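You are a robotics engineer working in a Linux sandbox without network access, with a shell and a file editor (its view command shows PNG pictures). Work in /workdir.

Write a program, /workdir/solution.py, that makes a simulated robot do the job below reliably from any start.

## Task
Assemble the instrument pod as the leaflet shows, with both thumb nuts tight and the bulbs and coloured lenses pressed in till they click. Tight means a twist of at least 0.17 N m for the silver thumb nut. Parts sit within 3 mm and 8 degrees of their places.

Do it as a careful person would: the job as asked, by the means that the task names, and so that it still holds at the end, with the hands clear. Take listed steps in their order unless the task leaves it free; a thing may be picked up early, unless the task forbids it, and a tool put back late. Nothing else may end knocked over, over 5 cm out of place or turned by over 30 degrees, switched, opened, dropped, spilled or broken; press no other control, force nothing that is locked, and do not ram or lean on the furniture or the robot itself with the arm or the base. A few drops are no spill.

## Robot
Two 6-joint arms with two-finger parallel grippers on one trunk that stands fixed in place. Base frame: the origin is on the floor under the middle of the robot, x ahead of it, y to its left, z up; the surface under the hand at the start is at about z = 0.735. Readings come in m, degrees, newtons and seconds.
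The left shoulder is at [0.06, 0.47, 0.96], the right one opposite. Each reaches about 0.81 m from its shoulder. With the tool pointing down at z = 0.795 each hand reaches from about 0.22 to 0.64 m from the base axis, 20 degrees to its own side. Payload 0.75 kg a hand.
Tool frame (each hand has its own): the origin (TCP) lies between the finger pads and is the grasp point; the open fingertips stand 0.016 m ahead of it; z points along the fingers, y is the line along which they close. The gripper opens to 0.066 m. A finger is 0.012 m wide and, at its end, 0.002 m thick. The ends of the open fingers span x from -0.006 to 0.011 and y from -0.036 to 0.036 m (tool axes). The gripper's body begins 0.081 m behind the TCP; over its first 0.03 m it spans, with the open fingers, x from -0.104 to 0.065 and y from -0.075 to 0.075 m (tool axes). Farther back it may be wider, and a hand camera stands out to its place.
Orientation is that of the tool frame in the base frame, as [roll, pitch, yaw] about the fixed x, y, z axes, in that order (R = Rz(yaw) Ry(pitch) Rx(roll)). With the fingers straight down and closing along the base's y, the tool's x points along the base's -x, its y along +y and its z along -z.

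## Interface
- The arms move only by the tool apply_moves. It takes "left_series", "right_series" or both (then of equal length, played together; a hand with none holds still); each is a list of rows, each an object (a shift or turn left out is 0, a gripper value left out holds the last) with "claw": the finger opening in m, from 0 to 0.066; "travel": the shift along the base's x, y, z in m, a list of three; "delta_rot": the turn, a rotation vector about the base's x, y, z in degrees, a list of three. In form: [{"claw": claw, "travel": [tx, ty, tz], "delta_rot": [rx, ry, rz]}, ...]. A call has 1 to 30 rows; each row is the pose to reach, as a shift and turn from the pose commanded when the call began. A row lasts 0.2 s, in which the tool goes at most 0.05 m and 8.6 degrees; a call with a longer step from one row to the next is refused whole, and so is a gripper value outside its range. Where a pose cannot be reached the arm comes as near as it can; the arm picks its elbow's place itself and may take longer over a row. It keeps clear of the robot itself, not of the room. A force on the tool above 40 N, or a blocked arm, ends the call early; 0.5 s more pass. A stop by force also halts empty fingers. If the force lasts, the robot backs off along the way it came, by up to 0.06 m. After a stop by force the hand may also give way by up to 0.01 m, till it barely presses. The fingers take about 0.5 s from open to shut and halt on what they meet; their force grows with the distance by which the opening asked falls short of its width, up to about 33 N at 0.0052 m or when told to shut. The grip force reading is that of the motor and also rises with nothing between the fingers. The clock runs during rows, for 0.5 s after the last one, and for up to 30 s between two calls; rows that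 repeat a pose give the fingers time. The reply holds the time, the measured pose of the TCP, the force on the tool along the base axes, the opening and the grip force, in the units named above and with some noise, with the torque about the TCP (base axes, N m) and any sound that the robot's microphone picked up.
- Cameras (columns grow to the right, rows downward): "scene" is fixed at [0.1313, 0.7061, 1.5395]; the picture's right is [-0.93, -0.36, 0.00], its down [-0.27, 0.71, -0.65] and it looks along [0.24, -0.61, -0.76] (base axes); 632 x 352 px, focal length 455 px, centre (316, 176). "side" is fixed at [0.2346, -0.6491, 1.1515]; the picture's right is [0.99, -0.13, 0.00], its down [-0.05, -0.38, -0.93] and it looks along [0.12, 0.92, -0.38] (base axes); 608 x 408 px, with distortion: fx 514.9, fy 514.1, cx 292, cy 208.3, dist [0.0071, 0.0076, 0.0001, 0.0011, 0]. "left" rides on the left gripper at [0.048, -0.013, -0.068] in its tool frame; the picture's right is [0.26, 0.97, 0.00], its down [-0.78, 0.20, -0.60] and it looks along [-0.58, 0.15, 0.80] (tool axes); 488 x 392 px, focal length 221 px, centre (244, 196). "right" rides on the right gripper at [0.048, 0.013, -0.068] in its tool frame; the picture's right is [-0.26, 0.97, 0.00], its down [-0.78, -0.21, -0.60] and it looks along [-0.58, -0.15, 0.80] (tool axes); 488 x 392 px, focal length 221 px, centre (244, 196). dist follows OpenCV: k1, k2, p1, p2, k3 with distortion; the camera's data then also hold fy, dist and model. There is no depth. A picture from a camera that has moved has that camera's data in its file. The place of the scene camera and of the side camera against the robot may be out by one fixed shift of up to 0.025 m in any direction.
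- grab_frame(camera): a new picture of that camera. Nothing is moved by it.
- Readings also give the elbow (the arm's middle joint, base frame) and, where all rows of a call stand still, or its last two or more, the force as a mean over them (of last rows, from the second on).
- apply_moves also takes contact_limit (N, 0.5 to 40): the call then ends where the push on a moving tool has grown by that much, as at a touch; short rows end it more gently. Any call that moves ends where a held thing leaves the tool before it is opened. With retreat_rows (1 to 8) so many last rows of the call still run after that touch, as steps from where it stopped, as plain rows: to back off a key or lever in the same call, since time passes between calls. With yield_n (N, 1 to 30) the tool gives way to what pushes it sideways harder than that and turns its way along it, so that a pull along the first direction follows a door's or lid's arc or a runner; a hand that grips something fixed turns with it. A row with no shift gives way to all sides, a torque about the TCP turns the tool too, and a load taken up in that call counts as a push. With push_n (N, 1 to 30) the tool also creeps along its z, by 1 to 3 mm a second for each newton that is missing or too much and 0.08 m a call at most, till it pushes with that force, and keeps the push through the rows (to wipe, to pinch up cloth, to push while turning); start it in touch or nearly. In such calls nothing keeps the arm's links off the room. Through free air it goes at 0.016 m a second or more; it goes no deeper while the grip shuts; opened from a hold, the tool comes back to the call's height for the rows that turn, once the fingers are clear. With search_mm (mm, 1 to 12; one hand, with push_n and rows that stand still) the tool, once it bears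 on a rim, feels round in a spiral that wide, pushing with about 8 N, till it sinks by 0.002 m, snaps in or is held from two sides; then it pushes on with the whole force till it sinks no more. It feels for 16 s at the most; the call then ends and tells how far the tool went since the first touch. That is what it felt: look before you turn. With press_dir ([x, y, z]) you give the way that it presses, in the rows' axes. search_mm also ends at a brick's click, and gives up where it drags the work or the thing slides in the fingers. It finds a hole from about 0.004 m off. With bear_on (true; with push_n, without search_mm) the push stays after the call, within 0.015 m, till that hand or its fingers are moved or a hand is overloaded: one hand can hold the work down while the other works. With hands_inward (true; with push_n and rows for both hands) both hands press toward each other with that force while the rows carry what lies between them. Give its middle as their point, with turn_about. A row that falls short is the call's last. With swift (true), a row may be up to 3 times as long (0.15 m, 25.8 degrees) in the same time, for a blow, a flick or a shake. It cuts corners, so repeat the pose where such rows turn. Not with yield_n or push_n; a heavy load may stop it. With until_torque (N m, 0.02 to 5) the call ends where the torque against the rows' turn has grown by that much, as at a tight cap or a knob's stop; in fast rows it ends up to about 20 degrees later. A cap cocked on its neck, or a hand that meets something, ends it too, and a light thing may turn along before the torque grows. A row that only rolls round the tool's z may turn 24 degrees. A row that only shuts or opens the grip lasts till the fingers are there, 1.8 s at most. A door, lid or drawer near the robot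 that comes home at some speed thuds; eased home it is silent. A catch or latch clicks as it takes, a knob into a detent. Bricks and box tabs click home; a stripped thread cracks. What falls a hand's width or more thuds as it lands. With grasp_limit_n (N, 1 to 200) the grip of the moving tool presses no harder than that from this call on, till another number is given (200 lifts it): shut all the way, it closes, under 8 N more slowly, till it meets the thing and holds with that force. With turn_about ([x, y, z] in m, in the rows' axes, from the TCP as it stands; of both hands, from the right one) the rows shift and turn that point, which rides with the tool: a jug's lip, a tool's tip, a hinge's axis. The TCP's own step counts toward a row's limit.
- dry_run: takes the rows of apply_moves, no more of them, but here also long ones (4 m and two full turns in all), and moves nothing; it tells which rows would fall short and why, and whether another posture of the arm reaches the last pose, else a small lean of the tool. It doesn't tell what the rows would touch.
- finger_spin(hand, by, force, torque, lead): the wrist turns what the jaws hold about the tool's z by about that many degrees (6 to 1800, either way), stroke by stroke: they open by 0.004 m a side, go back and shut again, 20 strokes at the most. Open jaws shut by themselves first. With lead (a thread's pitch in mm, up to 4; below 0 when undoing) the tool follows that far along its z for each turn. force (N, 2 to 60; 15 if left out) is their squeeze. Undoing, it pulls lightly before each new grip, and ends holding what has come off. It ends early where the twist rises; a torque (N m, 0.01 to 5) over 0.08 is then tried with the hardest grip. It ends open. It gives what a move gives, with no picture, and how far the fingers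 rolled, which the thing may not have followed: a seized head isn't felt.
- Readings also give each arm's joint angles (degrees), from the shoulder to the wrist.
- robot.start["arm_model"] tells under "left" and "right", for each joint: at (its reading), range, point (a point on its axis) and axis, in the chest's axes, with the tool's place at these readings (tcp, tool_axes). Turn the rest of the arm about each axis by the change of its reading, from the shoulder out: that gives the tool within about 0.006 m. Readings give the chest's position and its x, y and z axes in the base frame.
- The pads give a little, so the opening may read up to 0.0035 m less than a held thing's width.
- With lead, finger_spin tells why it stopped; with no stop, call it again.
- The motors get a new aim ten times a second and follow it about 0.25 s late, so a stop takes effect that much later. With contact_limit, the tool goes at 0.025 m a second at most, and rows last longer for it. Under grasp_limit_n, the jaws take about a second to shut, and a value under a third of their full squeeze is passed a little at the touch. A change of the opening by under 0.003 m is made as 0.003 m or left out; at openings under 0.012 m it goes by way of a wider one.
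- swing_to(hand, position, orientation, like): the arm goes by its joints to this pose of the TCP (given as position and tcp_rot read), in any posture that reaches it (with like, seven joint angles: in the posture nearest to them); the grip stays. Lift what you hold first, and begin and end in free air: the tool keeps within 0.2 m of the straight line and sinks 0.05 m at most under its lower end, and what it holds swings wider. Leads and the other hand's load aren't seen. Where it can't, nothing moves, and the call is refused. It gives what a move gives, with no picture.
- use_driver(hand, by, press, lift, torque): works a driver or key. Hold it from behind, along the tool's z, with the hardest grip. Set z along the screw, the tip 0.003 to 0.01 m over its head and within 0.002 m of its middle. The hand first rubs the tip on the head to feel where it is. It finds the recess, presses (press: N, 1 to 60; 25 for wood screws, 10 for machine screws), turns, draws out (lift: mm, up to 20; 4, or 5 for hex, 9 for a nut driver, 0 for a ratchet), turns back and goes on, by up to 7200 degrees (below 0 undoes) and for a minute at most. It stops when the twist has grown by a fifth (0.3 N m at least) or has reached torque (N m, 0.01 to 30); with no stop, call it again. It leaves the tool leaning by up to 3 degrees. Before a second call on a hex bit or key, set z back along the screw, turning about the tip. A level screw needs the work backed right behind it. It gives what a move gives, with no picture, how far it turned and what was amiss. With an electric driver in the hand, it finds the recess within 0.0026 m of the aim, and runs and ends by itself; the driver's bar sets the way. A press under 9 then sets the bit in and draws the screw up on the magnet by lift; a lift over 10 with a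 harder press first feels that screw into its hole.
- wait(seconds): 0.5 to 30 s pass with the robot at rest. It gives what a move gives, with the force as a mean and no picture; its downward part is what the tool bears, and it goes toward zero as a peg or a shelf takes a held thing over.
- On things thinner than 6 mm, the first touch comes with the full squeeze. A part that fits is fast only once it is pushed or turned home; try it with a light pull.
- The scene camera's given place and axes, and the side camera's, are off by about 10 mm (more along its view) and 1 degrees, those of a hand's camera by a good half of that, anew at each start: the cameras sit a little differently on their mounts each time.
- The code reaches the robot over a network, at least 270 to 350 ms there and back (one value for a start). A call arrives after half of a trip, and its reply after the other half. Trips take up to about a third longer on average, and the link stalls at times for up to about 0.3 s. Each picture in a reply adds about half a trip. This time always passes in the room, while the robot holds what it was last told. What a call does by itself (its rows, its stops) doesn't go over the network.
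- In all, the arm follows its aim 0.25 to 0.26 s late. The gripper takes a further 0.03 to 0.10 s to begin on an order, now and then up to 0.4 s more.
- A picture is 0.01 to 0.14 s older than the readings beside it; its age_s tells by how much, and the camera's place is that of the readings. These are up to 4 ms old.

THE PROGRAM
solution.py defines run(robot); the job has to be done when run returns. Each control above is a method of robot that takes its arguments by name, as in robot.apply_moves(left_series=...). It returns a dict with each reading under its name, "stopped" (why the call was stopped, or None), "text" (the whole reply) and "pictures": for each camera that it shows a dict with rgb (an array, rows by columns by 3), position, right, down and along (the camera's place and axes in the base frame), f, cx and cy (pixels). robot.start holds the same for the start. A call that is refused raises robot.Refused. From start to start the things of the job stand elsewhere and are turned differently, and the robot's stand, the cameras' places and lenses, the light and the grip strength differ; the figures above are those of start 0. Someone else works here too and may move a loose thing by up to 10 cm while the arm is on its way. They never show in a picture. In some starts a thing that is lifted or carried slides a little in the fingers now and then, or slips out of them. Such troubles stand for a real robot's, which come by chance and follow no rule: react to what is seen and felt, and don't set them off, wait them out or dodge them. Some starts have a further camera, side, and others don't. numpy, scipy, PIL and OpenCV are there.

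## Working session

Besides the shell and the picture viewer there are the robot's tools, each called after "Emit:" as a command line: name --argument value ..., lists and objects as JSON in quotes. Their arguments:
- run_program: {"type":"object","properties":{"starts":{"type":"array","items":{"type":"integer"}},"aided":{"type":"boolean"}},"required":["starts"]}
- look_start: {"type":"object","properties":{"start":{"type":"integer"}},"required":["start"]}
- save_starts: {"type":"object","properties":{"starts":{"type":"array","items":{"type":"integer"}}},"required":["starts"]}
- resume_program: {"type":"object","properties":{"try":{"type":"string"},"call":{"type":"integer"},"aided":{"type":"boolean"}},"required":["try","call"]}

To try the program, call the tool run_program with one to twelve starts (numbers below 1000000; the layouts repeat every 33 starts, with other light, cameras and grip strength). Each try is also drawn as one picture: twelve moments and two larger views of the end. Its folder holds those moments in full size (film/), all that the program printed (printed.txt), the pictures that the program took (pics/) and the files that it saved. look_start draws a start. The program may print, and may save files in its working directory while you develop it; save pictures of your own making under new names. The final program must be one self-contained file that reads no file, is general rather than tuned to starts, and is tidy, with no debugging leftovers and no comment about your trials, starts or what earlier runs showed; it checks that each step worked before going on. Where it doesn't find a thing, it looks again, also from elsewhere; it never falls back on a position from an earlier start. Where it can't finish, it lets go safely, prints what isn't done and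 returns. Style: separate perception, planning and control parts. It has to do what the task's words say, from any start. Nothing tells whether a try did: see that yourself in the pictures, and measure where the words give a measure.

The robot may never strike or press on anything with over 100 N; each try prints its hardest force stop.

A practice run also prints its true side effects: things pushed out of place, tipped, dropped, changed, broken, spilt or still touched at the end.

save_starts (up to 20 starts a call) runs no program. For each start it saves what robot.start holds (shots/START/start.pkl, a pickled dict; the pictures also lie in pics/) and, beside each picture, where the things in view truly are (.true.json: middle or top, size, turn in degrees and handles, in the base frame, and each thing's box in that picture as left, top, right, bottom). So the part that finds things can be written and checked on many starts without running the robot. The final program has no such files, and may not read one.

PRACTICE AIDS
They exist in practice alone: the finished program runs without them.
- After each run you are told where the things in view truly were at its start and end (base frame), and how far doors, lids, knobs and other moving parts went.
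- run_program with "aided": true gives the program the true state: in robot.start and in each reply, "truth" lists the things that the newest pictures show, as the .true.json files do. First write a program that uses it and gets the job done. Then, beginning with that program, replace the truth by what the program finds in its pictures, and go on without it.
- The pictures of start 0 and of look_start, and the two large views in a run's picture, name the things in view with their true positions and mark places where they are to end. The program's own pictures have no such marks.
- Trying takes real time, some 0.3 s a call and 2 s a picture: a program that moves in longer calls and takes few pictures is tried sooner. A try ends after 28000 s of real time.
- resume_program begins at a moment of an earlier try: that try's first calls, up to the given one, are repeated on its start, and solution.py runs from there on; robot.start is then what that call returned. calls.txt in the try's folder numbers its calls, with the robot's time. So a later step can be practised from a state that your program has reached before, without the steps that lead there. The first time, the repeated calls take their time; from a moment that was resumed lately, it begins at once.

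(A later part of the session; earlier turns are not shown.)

```bash
cd /workdir && cat src/h_task.py
```

```text
# ======================================================================================
# The job: getting to know the arms and the table
# ======================================================================================

FIRST_LOOKS = ((-0.12, 0.16, 0.33, 0, -10), (0.03, 0.16, 0.33, 0, 0), (0.16, 0.16, 0.33, 0, 15))
SURVEY = ((0.15, 0.27, 0.25, 0, 20), (0.03, 0.15, 0.22, -60, 20), (-0.04, 0.3, 0.22, -95, 0), (0, 0.08, 0.2, -150, -40),
          (-0.1, 0.02, 0.25, -20, 10), (-0.08, 0.22, 0.22, 0, 20), (0.12, 0.1, 0.24, 0, 35), (0.03, 0.15, 0.22, 60, 20),
          (0.06, 0.33, 0.22, 95, 0), (0, 0.08, 0.2, 150, -40))
POD_IN_VIEW = 60
STOCK = {FASCIA: 1, GAUGES[0]: 1, GAUGES[1]: 1, BULB: 3, NUT: 2, **{kind: 1 for kind in LENSES.values()}}


def tour(arm, looks, swerve=0):
    """Pictures of the arm's half of the table, each with the joint readings."""
    for x, y, distance, yaw, tilt in looks:
        view = arm.look_at([x, y * SIDE[arm.hand], 0], distance, yaw + swerve, tilt)
        if view:
            yield view, arm.q


def calibrate(arm, swerve):
    """Learns the arm's and its camera's errors from pictures of the board, and returns those pictures."""
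    calibration = arm.calibration = Calibration(arm.hand, arm.calibration.nominal_mount, arm.calibration.rough_base)
    shots = list(tour(arm, FIRST_LOOKS, swerve))

    def posed():
        return [View(v.rgb, v.focal, v.centre, calibration.tool(q) @ calibration.mount(), v.hidden) for v, q in shots]

    def learn(k):
        reaches = (20, 14, 10, 7, 5, 3, 2, 2) if len(calibration.sightings) < 7 else (7, 5, 3, 2, 2)
        fit = fit_camera(posed()[k], np.eye(4), spread(20 * MM, 4 * DEG), reaches)
        if fit.share > 0.6:
            calibration.add(shots[k][1], fit)

    first = shots[0][0]
    fingers = View(np.max([v.rgb for v, _ in shots], 0), first.focal, first.centre, calibration.mount())
    mount = fit_mount(fingers, arm.opening)
    calibration.add(None, mount)
    board = find_board(posed())
    if mount.share < 0.7 or board is None:
        raise Failed(f"the {arm.hand} camera did not make out the fingers and the board")
    calibration.rough_base = inv(board) @ calibration.rough_base
    for k in np.roll(range(len(shots)), -1):
        learn(k)
    if len(calibration.sightings) < 3:
        raise Failed(f"the {arm.hand} camera's pictures did not match the board")
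    for shot in tour(arm, SURVEY, swerve):
        shots.append(shot)
        learn(-1)
    if (np.linalg.norm(calibration.errors(calibration.x), axis=1) < 8).sum() < 9:
        raise Failed(f"the {arm.hand} arm could not be calibrated")
    views = posed()
    gain = (WOOD / wood_colour(views)).astype(np.float32)
    arm.white_balance = arm.white_balance * gain
    return [View(v.rgb * gain, v.focal, v.centre, v.pose, v.hidden) for v in views]


def persist(tries, action):
    """Calls action(attempt) until it works."""
    for attempt in range(tries):
        try:
            return action(attempt)
        except Failed as trouble:
            if attempt == tries - 1:
                raise
            print(f"Trying again: {trouble}")


class Bench:
    """Both arms and the scene: finds parts, picks them up and sets them down."""

    def __init__(self, robot):
        self.link = Link(robot)
        self.arms = [Arm(self.link, hand) for hand in SIDE]
        self.scene = Scene()

    def use(self, arm):
        """Gets the other arm out of the way."""
        for other in self.arms:
            if other is not arm:
                other.park()
        return arm

    def nearest(self, point):
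        return min(self.arms, key=lambda arm: np.linalg.norm(arm.calibration.shoulder() - point))

    def survey(self):
        views = []
        for arm in self.arms:
            views += persist(4, lambda attempt: calibrate(self.use(arm), (0, 20, -20, 35)[attempt]))
        if not self.scene.see_pod(best_views(views, 0 * Z, 4)):
            self.find_pod(self.nearest(0 * Z))
        self.scene.take_stock(views, STOCK)

    def search(self, kind, around=None):
        """Looks for a missing part: first around a place, then over the whole table, and from other sides."""
        rounds = [[(self.nearest(around), around, yaw, 10) for yaw in (0, 60, -60)]] if around is not None else []
        for yaw, tilt in ((0, 10), (50, 20)):
            rounds.append([(arm, (x, y * SIDE[arm.hand], 0), yaw, tilt) for arm in self.arms
                           for x, y in ((-0.1, 0.07), (0.02, 0.05), (0.15, 0.1), (0.15, 0.3), (-0.08, 0.3))])
        for looks in rounds:
            views = [self.use(arm).look_at(target, 0.25, yaw, tilt) for arm, target, yaw, tilt in looks]
            views = [v for v in views if v]
            for inside_pod in (False, True) if views else ():
                self.scene.take_stock(views, {kind: STOCK[kind]}, inside_pod)
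                if sum(p.kind is kind for p in self.scene.parts) == STOCK[kind]:
                    return

    def find_pod(self, arm):
        """Looks for the pod from above when it is not where it was."""
        views = []
        for yaw, tilt in ((0, 10), (50, 20), (-50, 20)):
            views += filter(None, [self.use(arm).look_at(self.scene.pod[:3, 3], 0.27, yaw, tilt)])
            if views and self.scene.see_pod(views, rough_pod(views, self.scene.fitted(FASCIA))):
                return
        raise Failed("the pod was not found")

    def watch_pod(self, arm):
        """Updates the held part's pose and, as far as the hand's camera sees it past that part, the pod's."""
        view = arm.look()
        self.check_hold(arm, view)
        if arm.held.kind is FASCIA:
            if not self.scene.dials_in_place(view):
                raise Failed("the pod has moved")
        elif self.scene.shows_pod(view) >= POD_IN_VIEW and not self.scene.see_pod([view]):
            arm.rise()
            self.find_pod(arm)

    def sight_pod(self, arm, tool):
        """Measures the pod from where the hand will be when it holds the fascia, which hides the pod."""
        arm.hover(tool)
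        if not self.scene.see_pod([arm.look()]):
            self.find_pod(arm)
            raise Failed("the pod has moved")

    def lose(self, part):
        """Forgets where a part was and looks for it."""
        self.scene.parts.remove(part)
        self.search(part.kind, part.middle * (1, 1, 0))

    def inspect(self, arm, part):
        """Takes a close look at a loose part from two sides and updates its pose. Returns the pictures."""
        kind, views = part.kind, []
        distance = 0.15 + 1.2 * min(kind.radius, 0.06)
        for looks in (((0, 0), (55, 20)), ((-55, 20),)):
            views += filter(None, [self.use(arm).look_at(part.middle, distance, *look) for look in looks])
            if not views:
                continue
            found = [refine(views, kind, part.pose, False)]
            if part.steady:
                found.append(refine(views, kind, settled(kind, part.pose[None], self.scene.floor_for(part))[0], True))
            found.append(find_fascia(views) if kind is FASCIA else recognise(views, kind, part.middle, self.scene.floor_for(part), 5))
            best = max(found, key=lambda s: s.score)
            if best.score > (0.72 if len(views) < 3 else 0.55):
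                part.pose, part.steady = best.pose, best.steady
                return views
        self.lose(part)
        raise Failed(f"the {kind.name} was not where it had been")

    def plan(self, part, seat, bias=0.0, held=False):
        return plan_transfer([arm.calibration for arm in self.arms], part.kind, part.pose, self.scene.pod @ seat,
                             obstacles_for(self.scene, part), bias, held)

    def prepare(self, part, seat):
        """Has the part inspected by the arm that is to pick it up. Returns the plan and the pictures."""
        try:
            hand = self.plan(part, seat).hand
        except Failed:
            hand = self.arms.index(self.nearest(part.middle))
        for loyalty in (0.7, 10):
            views = self.inspect(self.arms[hand], part)
            transfer = self.plan(part, seat, loyalty * (np.arange(2) != hand)[:, None])
            if transfer.hand == hand:
                return transfer, views
            hand = transfer.hand
        raise Failed(f"neither hand can take the {part.kind.name}")

    def pick(self, part, transfer, views):
        arm, kind = self.arms[transfer.hand], part.kind
        grip = HANDLING[kind].grips[transfer.grip]
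        arm.hover(transfer.start @ grip)
        arm.line(shift((0.012 + 0.5 * kind.height) * Z) @ transfer.start @ grip)
        view = arm.look()
        if kind.fit([view], transfer.start, resting_prior(part.steady), (6, 4, 3, 2, 2)).share < 0.4:
            raise Failed(f"the {kind.name} has moved")
        part.pose = kind.fit([*views, view], transfer.start, resting_prior(part.steady)).pose
        arm.settle(part.pose @ grip, 1.3 * MM, 0.005)
        arm.grip(0)
        if not arm.holds(kind):
            arm.grip(transfer.opening)
            raise Failed(f"the fingers did not shut on the {kind.name} as they should")
        pose = inv(arm.pose) @ part.pose
        arm.held = Part(kind, shift((inv(grip) - pose)[1, 3] * Y) @ pose)
        arm.grasp = Grasp(arm.pose, transfer.opening, arm.held.pose)
        arm.rise()
        self.check_hold(arm, arm.look())

    def check_hold(self, arm, view):
        """Makes sure that the part is between the fingers, and updates its pose there."""
        if not arm.holds(arm.held.kind):
            raise Failed(f"the {arm.held.kind.name} is no longer held")
        arm.held.pose = see_held(view, arm.calibration.mount(), arm.held, arm.grasp.pose, arm.opening).pose

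    def let_go(self, arm, part, opening):
        part.pose = arm.pose @ arm.held.pose
        arm.grip(opening)
        arm.held = None
        arm.rise()

    def set_down(self, arm, part, transfer):
        arm.hover(transfer.goal @ inv(arm.held.pose))
        self.check_hold(arm, arm.look())
        pose = transfer.goal @ inv(arm.held.pose)
        arm.line(shift(0.008 * Z) @ pose)
        arm.line(shift(-1.5 * MM * Z) @ pose, 0.003)
        self.let_go(arm, part, transfer.release)
        part.pose, part.steady = transfer.goal, True

    def bring(self, part, seat):
        """Brings a part over its seat, by way of the board if need be. Returns the arm that holds it and the plan."""
        for _ in range(5):
            transfer, views = self.prepare(part, seat)
            arm, planned = self.arms[transfer.hand], self.scene.pod
            arm.grip(transfer.opening)
            if transfer.final and part.kind is FASCIA:
                self.sight_pod(arm, transfer.goal @ HANDLING[FASCIA].grips[transfer.grip])
            self.pick(part, transfer, views)
            for _ in range(3):
                if not transfer.final:
                    break
                arm.hover(transfer.goal @ inv(arm.held.pose))
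                self.watch_pod(arm)
                if np.linalg.norm(gap(planned, self.scene.pod) * (1, 1, 1, 0.1, 0.1, 0.1)) < 0.008:
                    transfer.goal = inv(planned) @ transfer.goal
                    return arm, transfer
                bias = np.full((2, len(HANDLING[part.kind].grips)), np.inf)
                bias[transfer.hand, transfer.grip] = 0
                transfer, planned = self.plan(part, seat, bias, held=True), self.scene.pod
            if transfer.final:
                break
            self.set_down(arm, part, transfer)
        raise Failed(f"the {part.kind.name} could not be brought to the pod")

    def empty_hands(self, part):
        """Leaves both hands empty and in free air. A part that is still held is put back where it was taken."""
        for arm in self.arms:
            if arm.held:
                arm.grip(0)
            if arm.held and not arm.holds(part.kind):
                part.pose, arm.held = arm.pose @ arm.held.pose, None
                arm.rise()
                arm.grip(MAX_OPENING)
                self.lose(part)
            arm.rise()
            if arm.held:
                arm.hover(arm.grasp.tool)
                arm.line(shift(0.008 * Z) @ arm.grasp.tool)
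                arm.line(arm.grasp.tool, 0.003)
                self.let_go(arm, part, arm.grasp.opening)


# ======================================================================================
# The job: fitting the parts
# ======================================================================================

@dataclass
class Seat:
    """Where a part belongs in the pod's frame, and the heights above that (mm) at which it enters and is in."""
    kind: Kind
    place: tuple
    mouth: float
    inside: float
    clicks: bool = False

    @property
    def pose(self):
        return shift(np.array(self.place) * MM)


THREAD = 5.5
SEATS = [*(Seat(BULB, (x, y, 4.6), 6.5, 4.5, True) for x, y in SOCKETS),
         *(Seat(kind, (0, ring[0], POD_FLOOR), 8.5, 3) for kind, ring in zip(GAUGES, GAUGE_RINGS)),
         Seat(FASCIA, (0, 0, FASCIA_SEAT), 15.5, 2.5),
         *(Seat(NUT, (x, y, COVER + THREAD), STUD_TOP - COVER - THREAD, 4) for x, y in STUDS),
         *(Seat(LENSES[tint], (x, BAR[1], FASCIA_SEAT + BAR_TOP - 7), 7, 5.3, True)
           for tint, (x, _) in COLLARS.items())]
NUDGES = np.array([(0, 0), (0, 0), (1, 0), (-1, 0), (0, 1), (0, -1), (1, 1), (-1, -1), (1, -1), (-1, 1)]) * 1.5 * MM
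KEY_TURNS = np.array([0, 5, -5, 10, -10]) * DEG
BRACE_PUSH = 7
SNUG, TIGHT = 0.12, 0.3


class Assembly(Bench):
    """Fits the parts in the leaflet's order."""

    def height(self, arm, goal):
        """How far (mm) the held part is above its goal."""
        return ((arm.pose @ arm.held.pose)[2, 3] - goal[2, 3]) / MM

    def descend(self, arm, seat, goal, tool):
        """Lowers the held part stage by stage, pushing lightly on what stops it. Returns the height it gets to."""
        stages = np.linspace(seat.mouth - 3, 1.5 * seat.clicks, 1 + int(seat.mouth / 5))
        for stage in stages:
            pose = shift(stage * MM * Z) @ tool
            arm.line(pose, 0.002)
            if stage == stages[-1] or self.height(arm, goal) > stage + 1.5:
                arm.push(pose, 0, 3)
                if self.height(arm, goal) > stage + 1.8:
                    break
        return self.height(arm, goal)

    def enter(self, arm, seat, spun):
        """Lowers the held part into its seat, aiming anew until it goes in. Returns the tool's pose at the seat."""
        misses = key_misses = 0
        while misses < len(NUDGES) and key_misses < len(KEY_TURNS):
            arm.line(shift((seat.mouth + 10) * MM * Z) @ self.scene.pod @ spun @ inv(arm.held.pose))
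            self.watch_pod(arm)
            goal = shift([*NUDGES[misses], 0]) @ self.scene.pod_as_seen @ spun @ turn(2, KEY_TURNS[key_misses])
            tool = goal @ inv(arm.held.pose)
            if np.linalg.norm(gap(arm.pose, tool)[:2]) > 0.012:
                raise Failed("the pod has moved")
            arm.settle(shift((seat.mouth + 3.5) * MM * Z) @ tool, np.array([0.7, 0.7, 1.5]) * MM)
            height = self.descend(arm, seat, goal, tool)
            if height < seat.inside:
                return tool
            if seat.kind in GAUGES and height < 6.5:
                key_misses += 1
            else:
                misses += 1
        raise Failed(f"the {seat.kind.name} would not go into its place")

    def press(self, arm, tool, most):
        """Pushes harder and harder until the part clicks, or gives way without a click."""
        force, start = 3, None
        while force < most and not self.link.clicked and arm.push(tool, force, force + 3):
            force += 3
            if force == 12:
                start = arm.pose[2, 3]
            if force > 12 and start - arm.pose[2, 3] > 2 * MM:
                break
        arm.ease(force, 4)

    def thumb(self, arm, part):
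        """Presses on a bulb or a lens that stands in its hole with the shut fingers."""
        top = carry(self.scene.pod @ part.seat, (part.kind.height + 1.5 * MM) * Z)
        tool = plan_press(arm.calibration, top[None], np.zeros(1), arm.other_arm(), obstacles_for(self.scene, part))[1]
        if tool is None:
            raise Failed(f"the fingers cannot get on top of the {part.kind.name}")
        arm.grip(0)
        tool = self.approach(arm, tool)
        arm.settle(shift(3 * MM * Z) @ tool, 0.8 * MM)
        arm.line(tool, 0.002)
        self.press(arm, tool, 36)
        arm.rise()

    def approach(self, arm, tool):
        """Comes to just over a pose at the pod and looks again. Returns the pose, moved along with the pod."""
        planned = self.scene.pod
        arm.hover(tool)
        view = arm.look()
        if self.scene.shows_pod(view) >= POD_IN_VIEW and not self.scene.see_pod([view]):
            self.find_pod(arm)
        moved = self.scene.pod @ inv(planned) @ tool
        if np.linalg.norm(gap(tool, moved)[:3]) > 0.008:
            raise Failed("the pod has moved")
        arm.line(shift(0.012 * Z) @ moved)
        return moved

    def place(self, arm, part, seat, transfer):
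        self.link.clicked = False
        tool = self.enter(arm, seat, transfer.goal)
        if seat.clicks:
            self.press(arm, tool, 27)
        else:
            arm.ease(3, 1)
        self.let_go(arm, part, transfer.release)

    def sits(self, views, part):
        """Whether pictures show the pod with the part in its seat."""
        if not self.scene.see_pod(views):
            return False
        kind, seat = part.kind, self.scene.pod_as_seen @ part.seat
        if kind is FASCIA:
            return abs(seat[2, 3] - FASCIA_SEAT * MM) < 3 * MM and seat[2, 2] > np.cos(2 * DEG)
        if kind is BULB or kind in LENSES.values():
            return any(stands_at(view, kind, seat) for view in views)
        sighting = refine(views, kind, seat, False)
        error = abs(untwist(sighting.pose @ inv(seat), carry(seat, kind.middle)))
        return (sighting.score > 0.4 and error[:3].max() < 3 * MM
                and (kind is NUT or (error[3:5].max() < 5 * DEG and error[5] < 7 * DEG)))

    def seen_in_seat(self, arm, part):
        """Looks at a fitted part from two sides, and from others if that does not show it in its seat."""
        for yaws in ((-30, 30), (-70, 0, 70)):
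            views = [self.use(arm).look_at(part.middle, 0.19, yaw, 15) for yaw in yaws]
            views = [view for view in views if view]
            if views and not self.scene.see_pod(views):
                self.find_pod(arm)
            elif views and self.sits(views, part):
                return True
        return False

    def confirm(self, arm, part, seat):
        """Counts a part as fitted if it is seen in its seat and, where it should, has clicked; else looks for it."""
        part.seat = seat.pose
        for presses_left in (2, 1, 0):
            if not self.seen_in_seat(arm, part):
                break
            if self.link.clicked or not seat.clicks:
                return
            if presses_left:
                try:
                    self.thumb(arm, part)
                except Failed as trouble:
                    print(f"Trying again: {trouble}")
                    arm.rise()
        part.seat = None
        self.lose(part)
        raise Failed(f"the {part.kind.name} is not home in its place")

    def fit(self, seat):
        if not self.scene.loose(seat.kind):
            self.search(seat.kind)
        if not self.scene.loose(seat.kind):
            raise Failed(f"no {seat.kind.name} was found")
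        part = min(self.scene.loose(seat.kind),
                   key=lambda p: np.linalg.norm(p.middle - carry(self.scene.pod, seat.pose[:3, 3])))
        try:
            arm, transfer = self.bring(part, seat.pose)
            self.place(arm, part, seat, transfer)
        except Failed:
            persist(3, lambda _: self.empty_hands(part))
            raise
        self.confirm(arm, part, seat)
        return part

    def tighten(self, nut):
        """One hand turns a nut down its stud while the other keeps the pod from turning along."""
        home = shift([*nut.seat[:2, 3], COVER * MM])
        team = plan_teamwork([arm.calibration for arm in self.arms], self.scene.pod, (self.scene.pod @ home)[:3, 3],
                             obstacles_for(self.scene, nut))
        arm, helper = self.arms[team.hand], self.arms[1 - team.hand]
        self.use(arm).grip(TURNING_OPENING)
        helper.grip(0)
        try:
            arm.hover(team.stroke(arm.calibration, (self.scene.pod @ home)[:3, 3])[0])
            brace = self.approach(helper, team.brace)
            helper.line(brace, 0.003)
            helper.push(brace, 0, BRACE_PUSH)
            self.approach(arm, team.stroke(arm.calibration, (self.scene.pod @ home)[:3, 3])[0])
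            self.run_down(arm, team, (self.scene.pod @ home)[:3, 3])
        finally:
            arm.grip(TURNING_OPENING)
            arm.rise()
            helper.rise()
        pilot, nut.seat = nut.seat, home
        if not self.seen_in_seat(arm, nut):
            nut.seat = pilot
            raise Failed("the thumb nut is not down on the fascia")

    def run_down(self, arm, team, nut):
        """Turns a nut stroke by stroke until it is snug, and then slowly until it is tight."""
        fast = team.stroke(arm.calibration, nut, 2 + int(team.half / 4.2))
        slow = team.stroke(arm.calibration, nut, 28, 54)
        snug = False
        for _ in range(6 + int(1500 / team.half)):
            arm.settle(fast[0], 1.2 * MM)
            arm.grip(0)
            if not arm.holds(NUT):
                raise Failed("the fingers missed the thumb nut")
            stroke = slow if snug else fast
            stopped = not arm.sweep(stroke[1:], 2, until_torque=TIGHT if snug else SNUG)
            if not arm.holds(NUT):
                raise Failed("the fingers slipped off the thumb nut")
            if snug and stopped:
                return
            snug = stopped
            arm.grip(TURNING_OPENING)
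            done = np.linalg.norm(fast[:, :3, :3] - arm.pose[:3, :3], axis=(1, 2)).argmin()
            arm.sweep(fast[done::-1])
        raise Failed("the thumb nut did not get tight")

    def build(self):
        self.survey()
        for seat in SEATS:
            part = persist(5, lambda _: self.fit(seat))
            if seat.kind is NUT:
                persist(3, lambda _: self.tighten(part))
        for arm in self.arms:
            arm.park()


def run(robot):
    Assembly(robot).build()
```

```bash
cd /workdir && cat src/g_control.py x4.py x6.py devkit.py build.py
```

```text
# ======================================================================================
# Control: the arms
# ======================================================================================

class Link:
    """The robot, its latest readings, and whether a part was heard to snap in and not to pop out again."""

    def __init__(self, robot):
        self.robot, self.reply = robot, robot.start
        self.clicked = False

    def call(self, control, **arguments):
        try:
            self.reply = getattr(self.robot, control)(**arguments)
        except self.robot.Refused as refusal:
            raise Refused(f"{control} was refused: {refusal}") from None
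        for sound in re.findall(r"\b(snap|pop)\b", " ".join(re.findall(r"heard:.*", self.reply["text"]))):
            self.clicked = sound == "snap"
        return self.reply


def camera_pose(picture):
    U, _, V = np.linalg.svd(np.array([picture["right"], picture["down"], picture["along"]]).T)
    T = shift(picture["position"])
    T[:3, :3] = U @ V
    return T


def sag(hand, q):
    """How far the arm's weight draws each joint from its command."""
    L = weight_levers(hand, q)
    return np.array([0, 1.63 * L[0] + 1.76 * L[1], 2.0 * L[2], 3.5 * L[3], 1.95 * L[4], 0]) * DEG


def slack(hand, q):
    """How far a joint's command has to lead before the joint overcomes its friction."""
    return np.array([0.28, 0.1 + 1.365 * abs(weight_levers(hand, q)[1]), 0.42, 0.12, 0.11, 0.26]) * DEG


STIFFNESS = np.array([95, 240, 240, 50, 88, 20])
NO_LOAD = np.zeros((0, 3))


@dataclass
class Grasp:
    """How a held part was taken: the tool's pose, the opening before, and the part's pose in the tool frame."""
    tool: np.ndarray
    opening: float
    pose: np.ndarray


class Arm:
    """One arm, moved in true world poses: makes up for its calibration errors, sag and friction."""
    ROW_SHIFT, ROW_TURN, ROWS = 0.047, 8.5 * DEG, 30

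    def __init__(self, link, hand):
        self.link, self.hand = link, hand
        start = read_pose(link.reply, hand)
        self.calibration = Calibration(hand, inv(start) @ camera_pose(link.reply["pictures"][hand]), USUAL_BASE)
        self.white_balance = np.ones(3)
        self.aim = None
        self.held = None
        self.grasp = None
        self.parked = False

    @property
    def q(self):
        return read_joints(self.link.reply, self.hand)

    @property
    def pose(self):
        return self.calibration.tool(self.q)

    @property
    def bend(self):
        return 1 if self.calibration.wrist_bend(self.q) >= 0 else -1

    @property
    def opening(self):
        return self.link.reply[self.hand + "_gripper_width"]

    @property
    def load(self):
        """The corners of the held part in the tool frame."""
        return carry(self.held.pose, self.held.kind.corners) if self.held else NO_LOAD

    @property
    def twist(self):
        """The torque with which the hand turns clockwise, seen from above; it includes the wrist's friction."""
        return self.link.reply[self.hand + "_ft_torque"][2]

    def holds(self, kind):
        return -5 * MM < self.opening - HANDLING[kind].width < 2.5 * MM

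    def look(self):
        picture = self.link.robot.grab_frame(camera=self.hand)["pictures"][self.hand]
        view = View((picture["rgb"] * self.white_balance).astype(np.float32), picture["f"],
                    np.array([picture["cx"], picture["cy"]]) - 0.5, self.calibration.mount())
        view.hidden = hidden_by_hand(view, self.opening, self.held)
        view.pose = self.pose @ view.pose
        return view

    def holding(self, q, push=0.0):
        """The command that holds the joints at q while the fingertips bear their load and push down."""
        force = ((HANDLING[self.held.kind].weight if self.held else 0) - push) * Z
        true = q + self.calibration.offsets(q, self.calibration.x)
        tips = carry(forward(self.hand, true), FINGERTIPS - 2 * MM * Z)
        return q - sag(self.hand, q) + force @ jacobian(self.hand, true, tips)[:3] / STIFFNESS

    def jump(self, command):
        """Sends one joint command, which also makes the commanded pose known."""
        T, like = forward(self.hand, command), np.zeros(7)
        like[READ_INDEX] = command * READ_SIGN[self.hand] / DEG
        self.link.call("swing_to", hand=self.hand, position=T[:3, 3].tolist(), like=like.tolist(),
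                       orientation=Rotation.from_matrix(T[:3, :3]).as_euler("xyz", degrees=True).tolist())
        self.aim = None if self.link.reply["stopped"] else T
        if self.aim is None:
            raise Failed(f"the {self.hand} arm was stopped on its way: {self.link.reply['stopped']}")

    def command(self, commands, **options):
        """Sends joint commands as rows, with further rows wherever a step would be too long."""
        if self.aim is None:
            self.jump(self.holding(self.q))
        poses = [self.aim]
        for T in forward(self.hand, np.array(commands)):
            step, last = gap(poses[-1], T), poses[-1]
            n = int(max(np.linalg.norm(step[:3]) / self.ROW_SHIFT, np.linalg.norm(step[3:]) / self.ROW_TURN)) + 1
            poses += [blend(last, T, (k + 1) / n) for k in range(n)]
        for batch in np.array_split(np.array(poses[1:]), (len(poses) - 2) // self.ROWS + 1):
            steps = [gap(self.aim, T) for T in batch]
            rows = [{"travel": s[:3].tolist(), "delta_rot": (s[3:] / DEG).tolist()} for s in steps]
            reply = self.link.call("apply_moves", **{self.hand + "_series": rows}, **options)
            self.aim = None if reply["stopped"] or "out of reach" in reply["text"] else batch[-1]
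            if self.aim is None:
                return False
        return True

    def follow(self, path, push=0.0, **options):
        """Leads the joints along a path of readings, ahead of their friction, and lets them rest at its end."""
        path = np.vstack([self.q, path])
        heading = np.zeros(6)
        commands = []
        for before, q in zip(path, path[1:]):
            heading = np.where(abs(q - before) > 0.004 * DEG, np.sign(q - before), heading)
            commands.append(self.holding(q, push) + heading * slack(self.hand, q))
        return self.command([*commands, commands[-1], self.holding(path[-1], push)], **options)

    def line(self, goal, step=0.012):
        """Moves the tool along a straight line, with a slow end."""
        start = self.pose
        way = gap(start, goal)
        rows = int(max(np.linalg.norm(way[:3]) / step, np.linalg.norm(way[3:]) / (5 * DEG))) + 1
        share = np.r_[np.linspace(0, 1 - 0.25 / rows, rows + 1)[1:], 1]
        path = self.calibration.joints(np.array([blend(start, goal, t) for t in share]), self.bend)
        if np.isnan(path).any():
            raise Failed(f"the {self.hand} arm cannot reach that far")
        if not self.follow(path):
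            raise Failed(f"the {self.hand} arm fell short: {self.link.reply['stopped'] or 'out of reach'}")

    def glide(self, q):
        """Goes straight in joint space by rows."""
        if not self.follow(np.linspace(self.q, q, 4 + int(abs(q - self.q).max() / (4 * DEG)))[1:]):
            raise Failed(f"the {self.hand} arm was stopped on its way")

    def swing(self, *stops):
        """Goes through free air, straight in joint space from stop to stop.

        With a load the robot refuses some swings, and all that take the wrist through straight; rows do those.
        """
        self.parked = False
        for stop in stops:
            start = self.q
            if self.held and start[4] * stop[4] < 0:
                self.glide(stop)
                continue
            for q in np.linspace(start, stop, 2 + int(abs(stop - start).max() / (100 * DEG)))[1:]:
                try:
                    self.jump(self.holding(q) + np.sign(stop - start) * slack(self.hand, q))
                except Refused:
                    self.glide(q)

    def other_arm(self):
        other = next(hand for hand in SIDE if hand != self.hand)
        return arm_balls(other, read_joints(self.link.reply, other))

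    def route(self, q):
        return route(self.calibration, self.q, q, self.opening, self.load, self.other_arm())

    def travel(self, q):
        stops = self.route(q)
        if stops is None:
            raise Failed(f"the {self.hand} arm has no free way")
        self.swing(*stops)

    def hover(self, pose):
        """Travels to the safe height over a pose, in the posture that suits that pose."""
        q, cost = postures(self.calibration, pose[None], APPROACH)
        bend = 1 if self.calibration.wrist_bend(q[0]) >= 0 else -1
        q = self.calibration.joints(overhead(pose, self.opening, self.load), bend)
        if np.isnan(q).any():
            raise Failed(f"the {self.hand} arm cannot reach that far")
        self.travel(q)

    def rise(self):
        """Lifts the hand straight up to the safe height."""
        if lowest(self.pose, self.opening, self.load) < SAFE_HEIGHT - 3 * MM:
            self.line(shift(3 * MM * Z) @ overhead(self.pose, self.opening, self.load))

    def park(self):
        if not self.parked:
            self.travel(inverse(self.hand, tool_pose([0.3, 0.44 * SIDE[self.hand], 1.05], 0, 0)))
            self.parked = True

    def look_at(self, target, distance, yaw=0, tilt=0):
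        """A picture of a place from about the given direction (degrees), or None if the arm can't get there."""
        for q in viewpoints(self.calibration, self.q, np.asarray(target, float), distance, yaw * DEG, tilt * DEG,
                            self.opening, self.load):
            stops = self.route(q)
            if stops:
                self.swing(*stops)
                return self.look()
        return None

    def settle(self, goal, within, step=0.004, tries=3):
        """Goes to a pose, and corrects while the tool is farther off than within along the world's axes."""
        for _ in range(tries):
            self.line(goal, step)
            if np.all(abs(gap(goal, self.pose)[:3]) < within):
                break

    def push(self, pose, start, end):
        """Holds the tool to a pose while its downward push goes from one force to another."""
        q = self.calibration.joints(pose, self.bend)
        forces = np.linspace(start, end, 2 + int(abs(end - start) / 2.5))[1:]
        return self.command([self.holding(q, force) for force in (*forces, end)])

    def ease(self, force, rest):
        """Takes a push down to a lighter one."""
        for less in (force / 2.5, rest):
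            if rest <= less < force:
                self.push(self.pose, force, less)
                force = less

    def sweep(self, poses, push=0.0, **options):
        """Moves the tool through poses. Says whether it got to the last one."""
        path = self.calibration.joints(poses, self.bend)
        if np.isnan(path).any():
            raise Failed(f"the {self.hand} arm cannot reach that far")
        return self.follow(path, push, **options)

    def grip(self, opening):
        self.link.call("apply_moves", **{self.hand + "_series": [{"claw": float(opening)}]})
def wrap_(owner,name,before=None,after=None):
    f=getattr(owner,name) if not isinstance(owner,dict) else owner[name]
    def g(*a,**k):
        if before: before(*a,**k)
        try: r=f(*a,**k)
        except Failed as e:
            if name in('plan','inspect','enter','fit'): log('  FAILED in',name,e)
            raise
        if after: after(r,*a,**k)
        return r
    if isinstance(owner,dict): owner[name]=g
    else: setattr(owner,name,g)
G=globals();ST={}
def fmt(x,n=1): return '['+' '.join('%.*f'%(n,v) for v in np.ravel(x))+']'
def tell(name):
    spy=ST['spy']
    if not any('board' in t['name'] for t in spy.things.values()) or not spy.find('pod back'): return
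    pod=spy.find('pod back')[0];W=inv(level([*pod[0][:2],0],pod[1]+90*DEG))
    log('  truth',*['%s %s t%s y%.0f;'%(t['name'].split()[-1],fmt(carry(W,p)/MM,0),t['tilt'],wrap(y+yaw_of(W)+90*DEG)/DEG) for p,y,t in spy.find(name.split()[-1] if 'lens' not in name and 'gauge' not in name else name.split()[0],True) if np.linalg.norm(carry(W,p)[:2]*[2,1])<.14 and kind_of(t['name'])],'pod',fmt(pod[0][:2]/MM,0),'%.0f'%(pod[1]/DEG+90))
def tilts(tr,K): return '%.0f/%.0f'%tuple(np.arccos(np.clip(-T[2,2],-1,1))/DEG*np.sign(-T[2,0]+1e-6) for T in(tr.start@HANDLING[K].grips[tr.grip],tr.goal@HANDLING[K].grips[tr.grip]))
wrap_(G,'calibrate',after=lambda r,arm,s:(log('calibrated',arm.hand,len(r),fmt(np.linalg.norm(arm.calibration.errors(arm.calibration.x),axis=1),0)),ST.setdefault('survey',[]).extend(pack(v,h=arm.hand) for v in r)))
wrap_(Scene,'take_stock',after=lambda r,s,*a:log('stock',*['%s%s t%.0f'%(p.kind.name[:5],fmt(p.middle/MM,0),np.arccos(np.clip(p.pose[2,2],-1,1))/DEG) for p in s.loose()]))
_fs=fit_shape
def fit_shape(views,edges_for,pose,*a):
    f=_fs(views,edges_for,pose,*a);ST['fit']=(f,edges_for,pose,views);return f
def pod_seen(r,s,views,*a):
    f,ef,p,_=ST['fit'];mark(ef(views[-1],f.pose,2).points);log('  pod %.2f/%d'%(f.share,f.good),fmt(gap(p,f.pose)/U6))
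wrap_(Scene,'see_pod',after=pod_seen)
def dials_seen(r,s,view):
    f,ef,p,_=ST['fit'];log('  dials',r,'%.2f/%d'%(f.share,f.good),fmt(gap(p,f.pose)/U6))
wrap_(Scene,'dials_in_place',after=dials_seen)
_refine=refine
def refine(views,kind,pose,steady):
    s=_refine(views,kind,pose,steady);ST.setdefault('ref',[]).append(s)
    if sys._getframe(1).f_code.co_name=='sits': mark(kind.edges(views[-1],s.pose,2).points);log('  sits score %.2f'%s.score,fmt(untwist(s.pose@inv(pose),carry(pose,kind.middle))/U6))
    return s
_kf=Kind.fit
def kf(kind,views,pose,*a):
    f=_kf(kind,views,pose,*a);by=sys._getframe(1).f_code.co_name
    if by in('pick','tighten') and len(views)==1: mark(kind.edges(views[-1],f.pose,2).points);log('  %s share %.2f'%(by,f.share),fmt(untwist(f.pose@inv(pose),carry(pose,kind.middle))/U6))
    return f
Kind.fit=kf
wrap_(Assembly,'sits',after=lambda r,job,v,part:(log('  sits',r),tell(part.kind.name)))
def inspected(r,b,arm,part):
    for k,v in enumerate(r): mark(part.kind.edges(v,part.pose,2).points,k-len(r))
    log('  inspect',part.kind.name,arm.hand,fmt(part.middle/MM,0),*['%.2f/t%.0f%s'%(s.score,np.arccos(np.clip(s.pose[2,2],-1,1))/DEG,'' if s.steady else 'u') for s in sorted(ST['ref'],key=lambda s:-s.score)[:5]],'views',len(r))
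wrap_(Bench,'inspect',before=lambda *a:ST.update(ref=[]),after=inspected)
def held_seen(f,view,mount,held,opening):
    w=View(view.rgb,view.focal,view.centre,mount);mark(carry(view.pose@inv(mount),held.kind.edges(w,f.pose,2,finger_solids(opening)).points))
    log('  held %.2f/%d'%(f.share,f.good),fmt(untwist(f.pose@inv(held.pose),held.middle)/U6),'open %.1f'%(opening/MM))
wrap_(G,'see_held',after=held_seen)
wrap_(Bench,'pick',before=lambda b,p,tr,v:log('PICK',p.kind.name,b.arms[tr.hand].hand,'final' if tr.final else 'relay',tilts(tr,p.kind),'cost %.1f open %.0f/%.0f'%(tr.cost,tr.opening/MM,tr.release/MM)))
wrap_(Bench,'plan');wrap_(Assembly,'enter');wrap_(Assembly,'fit',before=lambda b,s:log('SEAT',s.kind.name,s.place))
wrap_(Arm,'settle',after=lambda r,arm,goal,*a,**k:log('  settle',fmt(gap(goal,arm.pose)/U6)))
wrap_(Arm,'push',after=lambda r,arm,pose,a,b:log('  push %.0f'%b,fmt(gap(pose,arm.pose)/U6),fmt(arm.link.reply[arm.hand+'_ft_force'],0)))
wrap_(Assembly,'descend',after=lambda r,b,arm,*a:(log('  height %.1f'%r),arm.look(),tell(arm.held.kind.name)))
wrap_(Bench,'lose',before=lambda b,p:log('LOSE',p.kind.name,fmt(p.middle/MM,0)))
wrap_(G,'plan_teamwork',after=lambda t,*a:log('TEAM',t and (t.hand,'%.1f'%t.cost,fmt(carry(t.brace,FINGERTIPS)/MM,0))))
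def print(*a): log('PRINT',*a)
exec(open('/workdir/x6.py').read())
KINDS={k.name:k for k in STOCK}
def checkpoint(job,n):
    return dict(n=n,call=len(CALLS),reply={k:v for k,v in job.link.reply.items() if k!='pictures'},arms=[(a.calibration.x,a.calibration.rough_base,a.calibration.nominal_mount,a.white_balance,a.aim,a.parked) for a in job.arms],pod=job.scene.pod,parts=[(p.kind.name,p.pose,p.steady,p.seat) for p in job.scene.parts])
def restore(spy,ck):
    job=Assembly.__new__(Assembly);job.link=Link(spy);job.link.reply=ck['reply'];job.scene=Scene();job.scene.pod=job.scene.pod_as_seen=ck['pod'];job.arms=[]
    job.scene.parts=[Part(KINDS[n],*r) for n,*r in ck['parts']];CALLS.extend([('',{},{})]*ck['call'])
    for h,(x,rb,nm,wb,aim,parked) in zip(SIDE,ck['arms']):
        a=Arm.__new__(Arm);a.link,a.hand,a.calibration,a.white_balance,a.aim,a.held,a.parked=job.link,h,Calibration(h,nm,rb),wb,aim,None,parked;a.calibration.x=x;a.taken_at=None;job.arms.append(a)
    return job
def run(robot):
    spy=ST['spy']=Spy(robot);CK=[]
    if RESUME: ck=[c for c in pickle.load(open('/workdir/runs/%s/V.pkl'%RESUME[0],'rb'))['CK'] if c['n']==RESUME[1]][0];job=restore(spy,ck)
    else: job=Assembly(spy)
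    def save(): dump(CK=CK,survey=ST.get('survey'),things=[(t['name'],p,y,t) for p,y,t in spy.find('')] if spy.things and not RESUME else [],cal=[(a.calibration.x,a.calibration.rough_base,a.calibration.nominal_mount) for a in job.arms],scene=(job.scene.pod,[(p.kind.name,p.pose,p.steady,p.seat) for p in job.scene.parts]))
    try:
        if not RESUME: job.survey()
        for n,seat in enumerate(SEATS):
            if n in SKIPS.get(START,SKIP) or (RESUME and n<ck['n']): continue
            CK.append(checkpoint(job,n));log('CK',n)
            try:
                part=persist(TRIES,lambda _: job.fit(seat))
                if seat.kind is NUT: persist(2,lambda _: job.tighten(part))
            except Failed as e:
                log('GAVE UP',n,e)
                if n==5: break
        for arm in job.arms: arm.park()
    except Exception: log(traceback.format_exc()[-900:])
    log('END cpu %.0f'%time.process_time(),'fitted',len(job.scene.fitted()));save()
import os;START=int(os.getcwd().split('start')[-1]);RESUME=None;SKIP=();SKIPS={};TRIES=3
def nut_yaw(arm,what):
    R=arm.link.reply;h=arm.hand;t=arm.twist;q=arm.q[5]/DEG;z=arm.pose[2,3]/MM;w=arm.opening/MM;arm.look();spy=ST['spy'];pod=spy.find('pod back')[0]
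    n=min(spy.find('nut',True),key=lambda n:np.linalg.norm(n[0]-arm.pose[:3,3]));y=wrap(n[1]-pod[1])/DEG
    log('  NUT',what,'q %.1f z %.1f tz %.2f w %.1f g %.0f'%(q,z,t,w,R[h+'_grip_force']),fmt(R[h+'_ft_force'],0),'| yaw %.0f z %.0f pod %.0f'%(y,n[0][2]/MM,pod[1]/DEG+90),fmt(pod[0][:2]/MM,0));return y
def run_down(job,arm,helper,tool):
    second=len(job.scene.fitted(NUT))>1;log('  brace',fmt(carry(helper.pose,FINGERTIPS)/MM),fmt(helper.link.reply[helper.hand+'_ft_force'],0))
    def regrip(force):
        arm.grip(TURNING_OPENING);arm.roll(tool,-STROKE,0,22*DEG);arm.grip(0,grasp_limit_n=force)
    arm.grip(0,grasp_limit_n=7);y=nut_yaw(arm,'start')
    for k in range(10):
        ok=arm.roll(tool,STROKE,2);y0,y=y,nut_yaw(arm,'light %d %s'%(k,ok))
        if abs(wrap((y-y0)*DEG))<4*DEG and k>3: break
        regrip(7)
    if not second:
        for force in (12,18):
            regrip(force);arm.roll(tool,arm.q[5]+60*DEG,2);nut_yaw(arm,'grip %d'%force)
        for lim in (.15,.25,.35,.5):
            regrip(200);ok=arm.roll(tool,arm.q[5]+60*DEG,2,2*DEG,until_torque=lim);nut_yaw(arm,'until %.2f %s'%(lim,ok))
        regrip(200)
        for k in range(3): arm.roll(tool,arm.q[5]+40*DEG,2);nut_yaw(arm,'full')
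        arm.link.call('wait',seconds=2);nut_yaw(arm,'waited')
    else:
        helper.ease(BRACE_PUSH);helper.line(shift(.025*Z)@helper.pose)
        for push in (3,12,20,27):
            regrip(200);arm.push(tool,0,push);arm.roll(tool,arm.q[5]+16*DEG,push);nut_yaw(arm,'single %d'%push);arm.ease(push)
Assembly.run_down=run_down
import pickle,time,traceback,re,sys
np.set_printoptions(precision=2,suppress=True,linewidth=190)
U6=np.repeat([MM,DEG],3)
L=open('log.txt','w');CALLS=[];VIEWS=[];FITS=[];NOW=[0.]
_print=print
def log(*a): _print('[%d %.0fs]'%(len(CALLS),NOW[0]),*a,file=L,flush=True)
def extra(r): return [l for l in r['text'].split('\n') if l and not re.match(r'(t:|left_|right_|chest|\w+ joints allow)',l)]
class Spy:
    "wraps the robot: remembers the truth and logs the calls"
    def __init__(s,robot):
        s.robot=robot;s.start=robot.start;s.Refused=robot.Refused;s.things={};s.last=[];s.note(robot.start)
    def note(s,r):
        for t in r.get('truth') or []:
            key=[k for k,o in s.things.items() if o['name']==t['name'] and (('bulb' not in t['name'] and 'nut' not in t['name']) or np.linalg.norm(np.subtract(o['centre'],t['centre']))<.008)]
            s.things[key[0] if key else len(s.things)]=t
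        s.last=r.get('truth') or s.last
    def __getattr__(s,k):
        def f(**kw):
            try: r=getattr(s.robot,k)(**kw)
            except s.Refused as e: log('REFUSED',k,e);raise
            s.note(r);CALLS.append((k,kw,{a:b for a,b in r.items() if a not in('pictures',)}));NOW[0]=r.get('t',NOW[0])
            if k!='grab_frame':
                x=[l for l in extra(r) if not re.match(r'(Done|Moved|stops so far|The arm (went|swung))',l)]
                if x or r['stopped']: log('   >',k,r['stopped'],' | '.join(x)[:300])
            return r
        return f
    def world(s):
        b=[t for t in s.things.values() if 'board' in t['name']][0]
        return inv(level([*b['centre'][:2],.745],(b['yaw']+90)*DEG)@shift([-.02,0,0]))
    def find(s,name,last=False):
        W=s.world();return [(carry(W,t['centre']),t.get('yaw',0)*DEG+yaw_of(W),t) for t in (s.last if last else s.things.values()) if name in t['name']]
def pack(v,**kw): return dict(rgb=cv2.imencode('.jpg',np.clip(v.rgb*.8,0,255).astype(np.uint8),[cv2.IMWRITE_JPEG_QUALITY,98,cv2.IMWRITE_JPEG_SAMPLING_FACTOR,cv2.IMWRITE_JPEG_SAMPLING_FACTOR_444])[1],pose=v.pose.copy(),hidden=None if v.hidden is None else np.packbits(v.hidden),**kw)
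_look=Arm.look
def look(arm):
    v=_look(arm);VIEWS.append(pack(v,h=arm.hand,q=arm.q,tool=arm.pose,opening=arm.opening,call=len(CALLS),by=sys._getframe(1).f_code.co_name+'<'+sys._getframe(2).f_code.co_name,held=arm.held and (arm.held.kind.name,arm.held.pose),marks=[],truth=CALLS[-1][2].get('truth')));return v
Arm.look=look
def mark(points,n=-1): VIEWS[n]['marks'].append(points)
def dump(**kw): pickle.dump(dict(V=VIEWS,calls=CALLS,**kw),open('V.pkl','wb'))
def kind_of(n): return BULB if 'bulb' in n else NUT if 'nut' in n else FASCIA if 'fascia' in n else GAUGES[0] if 'speed' in n else GAUGES[1] if 'fuel' in n else LENSES[n.split()[0]] if 'lens' in n else None
import glob,sys
code=''.join(open(f).read() for f in sorted(glob.glob('/workdir/src/[a-z]_*.py')))
open('/workdir/core.py','w').write(code)
if len(sys.argv)>1: open('/workdir/solution.py','w').write(code if sys.argv[1]=='final' else code+'\n'+open('/workdir/devkit.py').read()+'\n'+open(sys.argv[1]).read()+'\n'.join(sys.argv[2:])+'\n')
```

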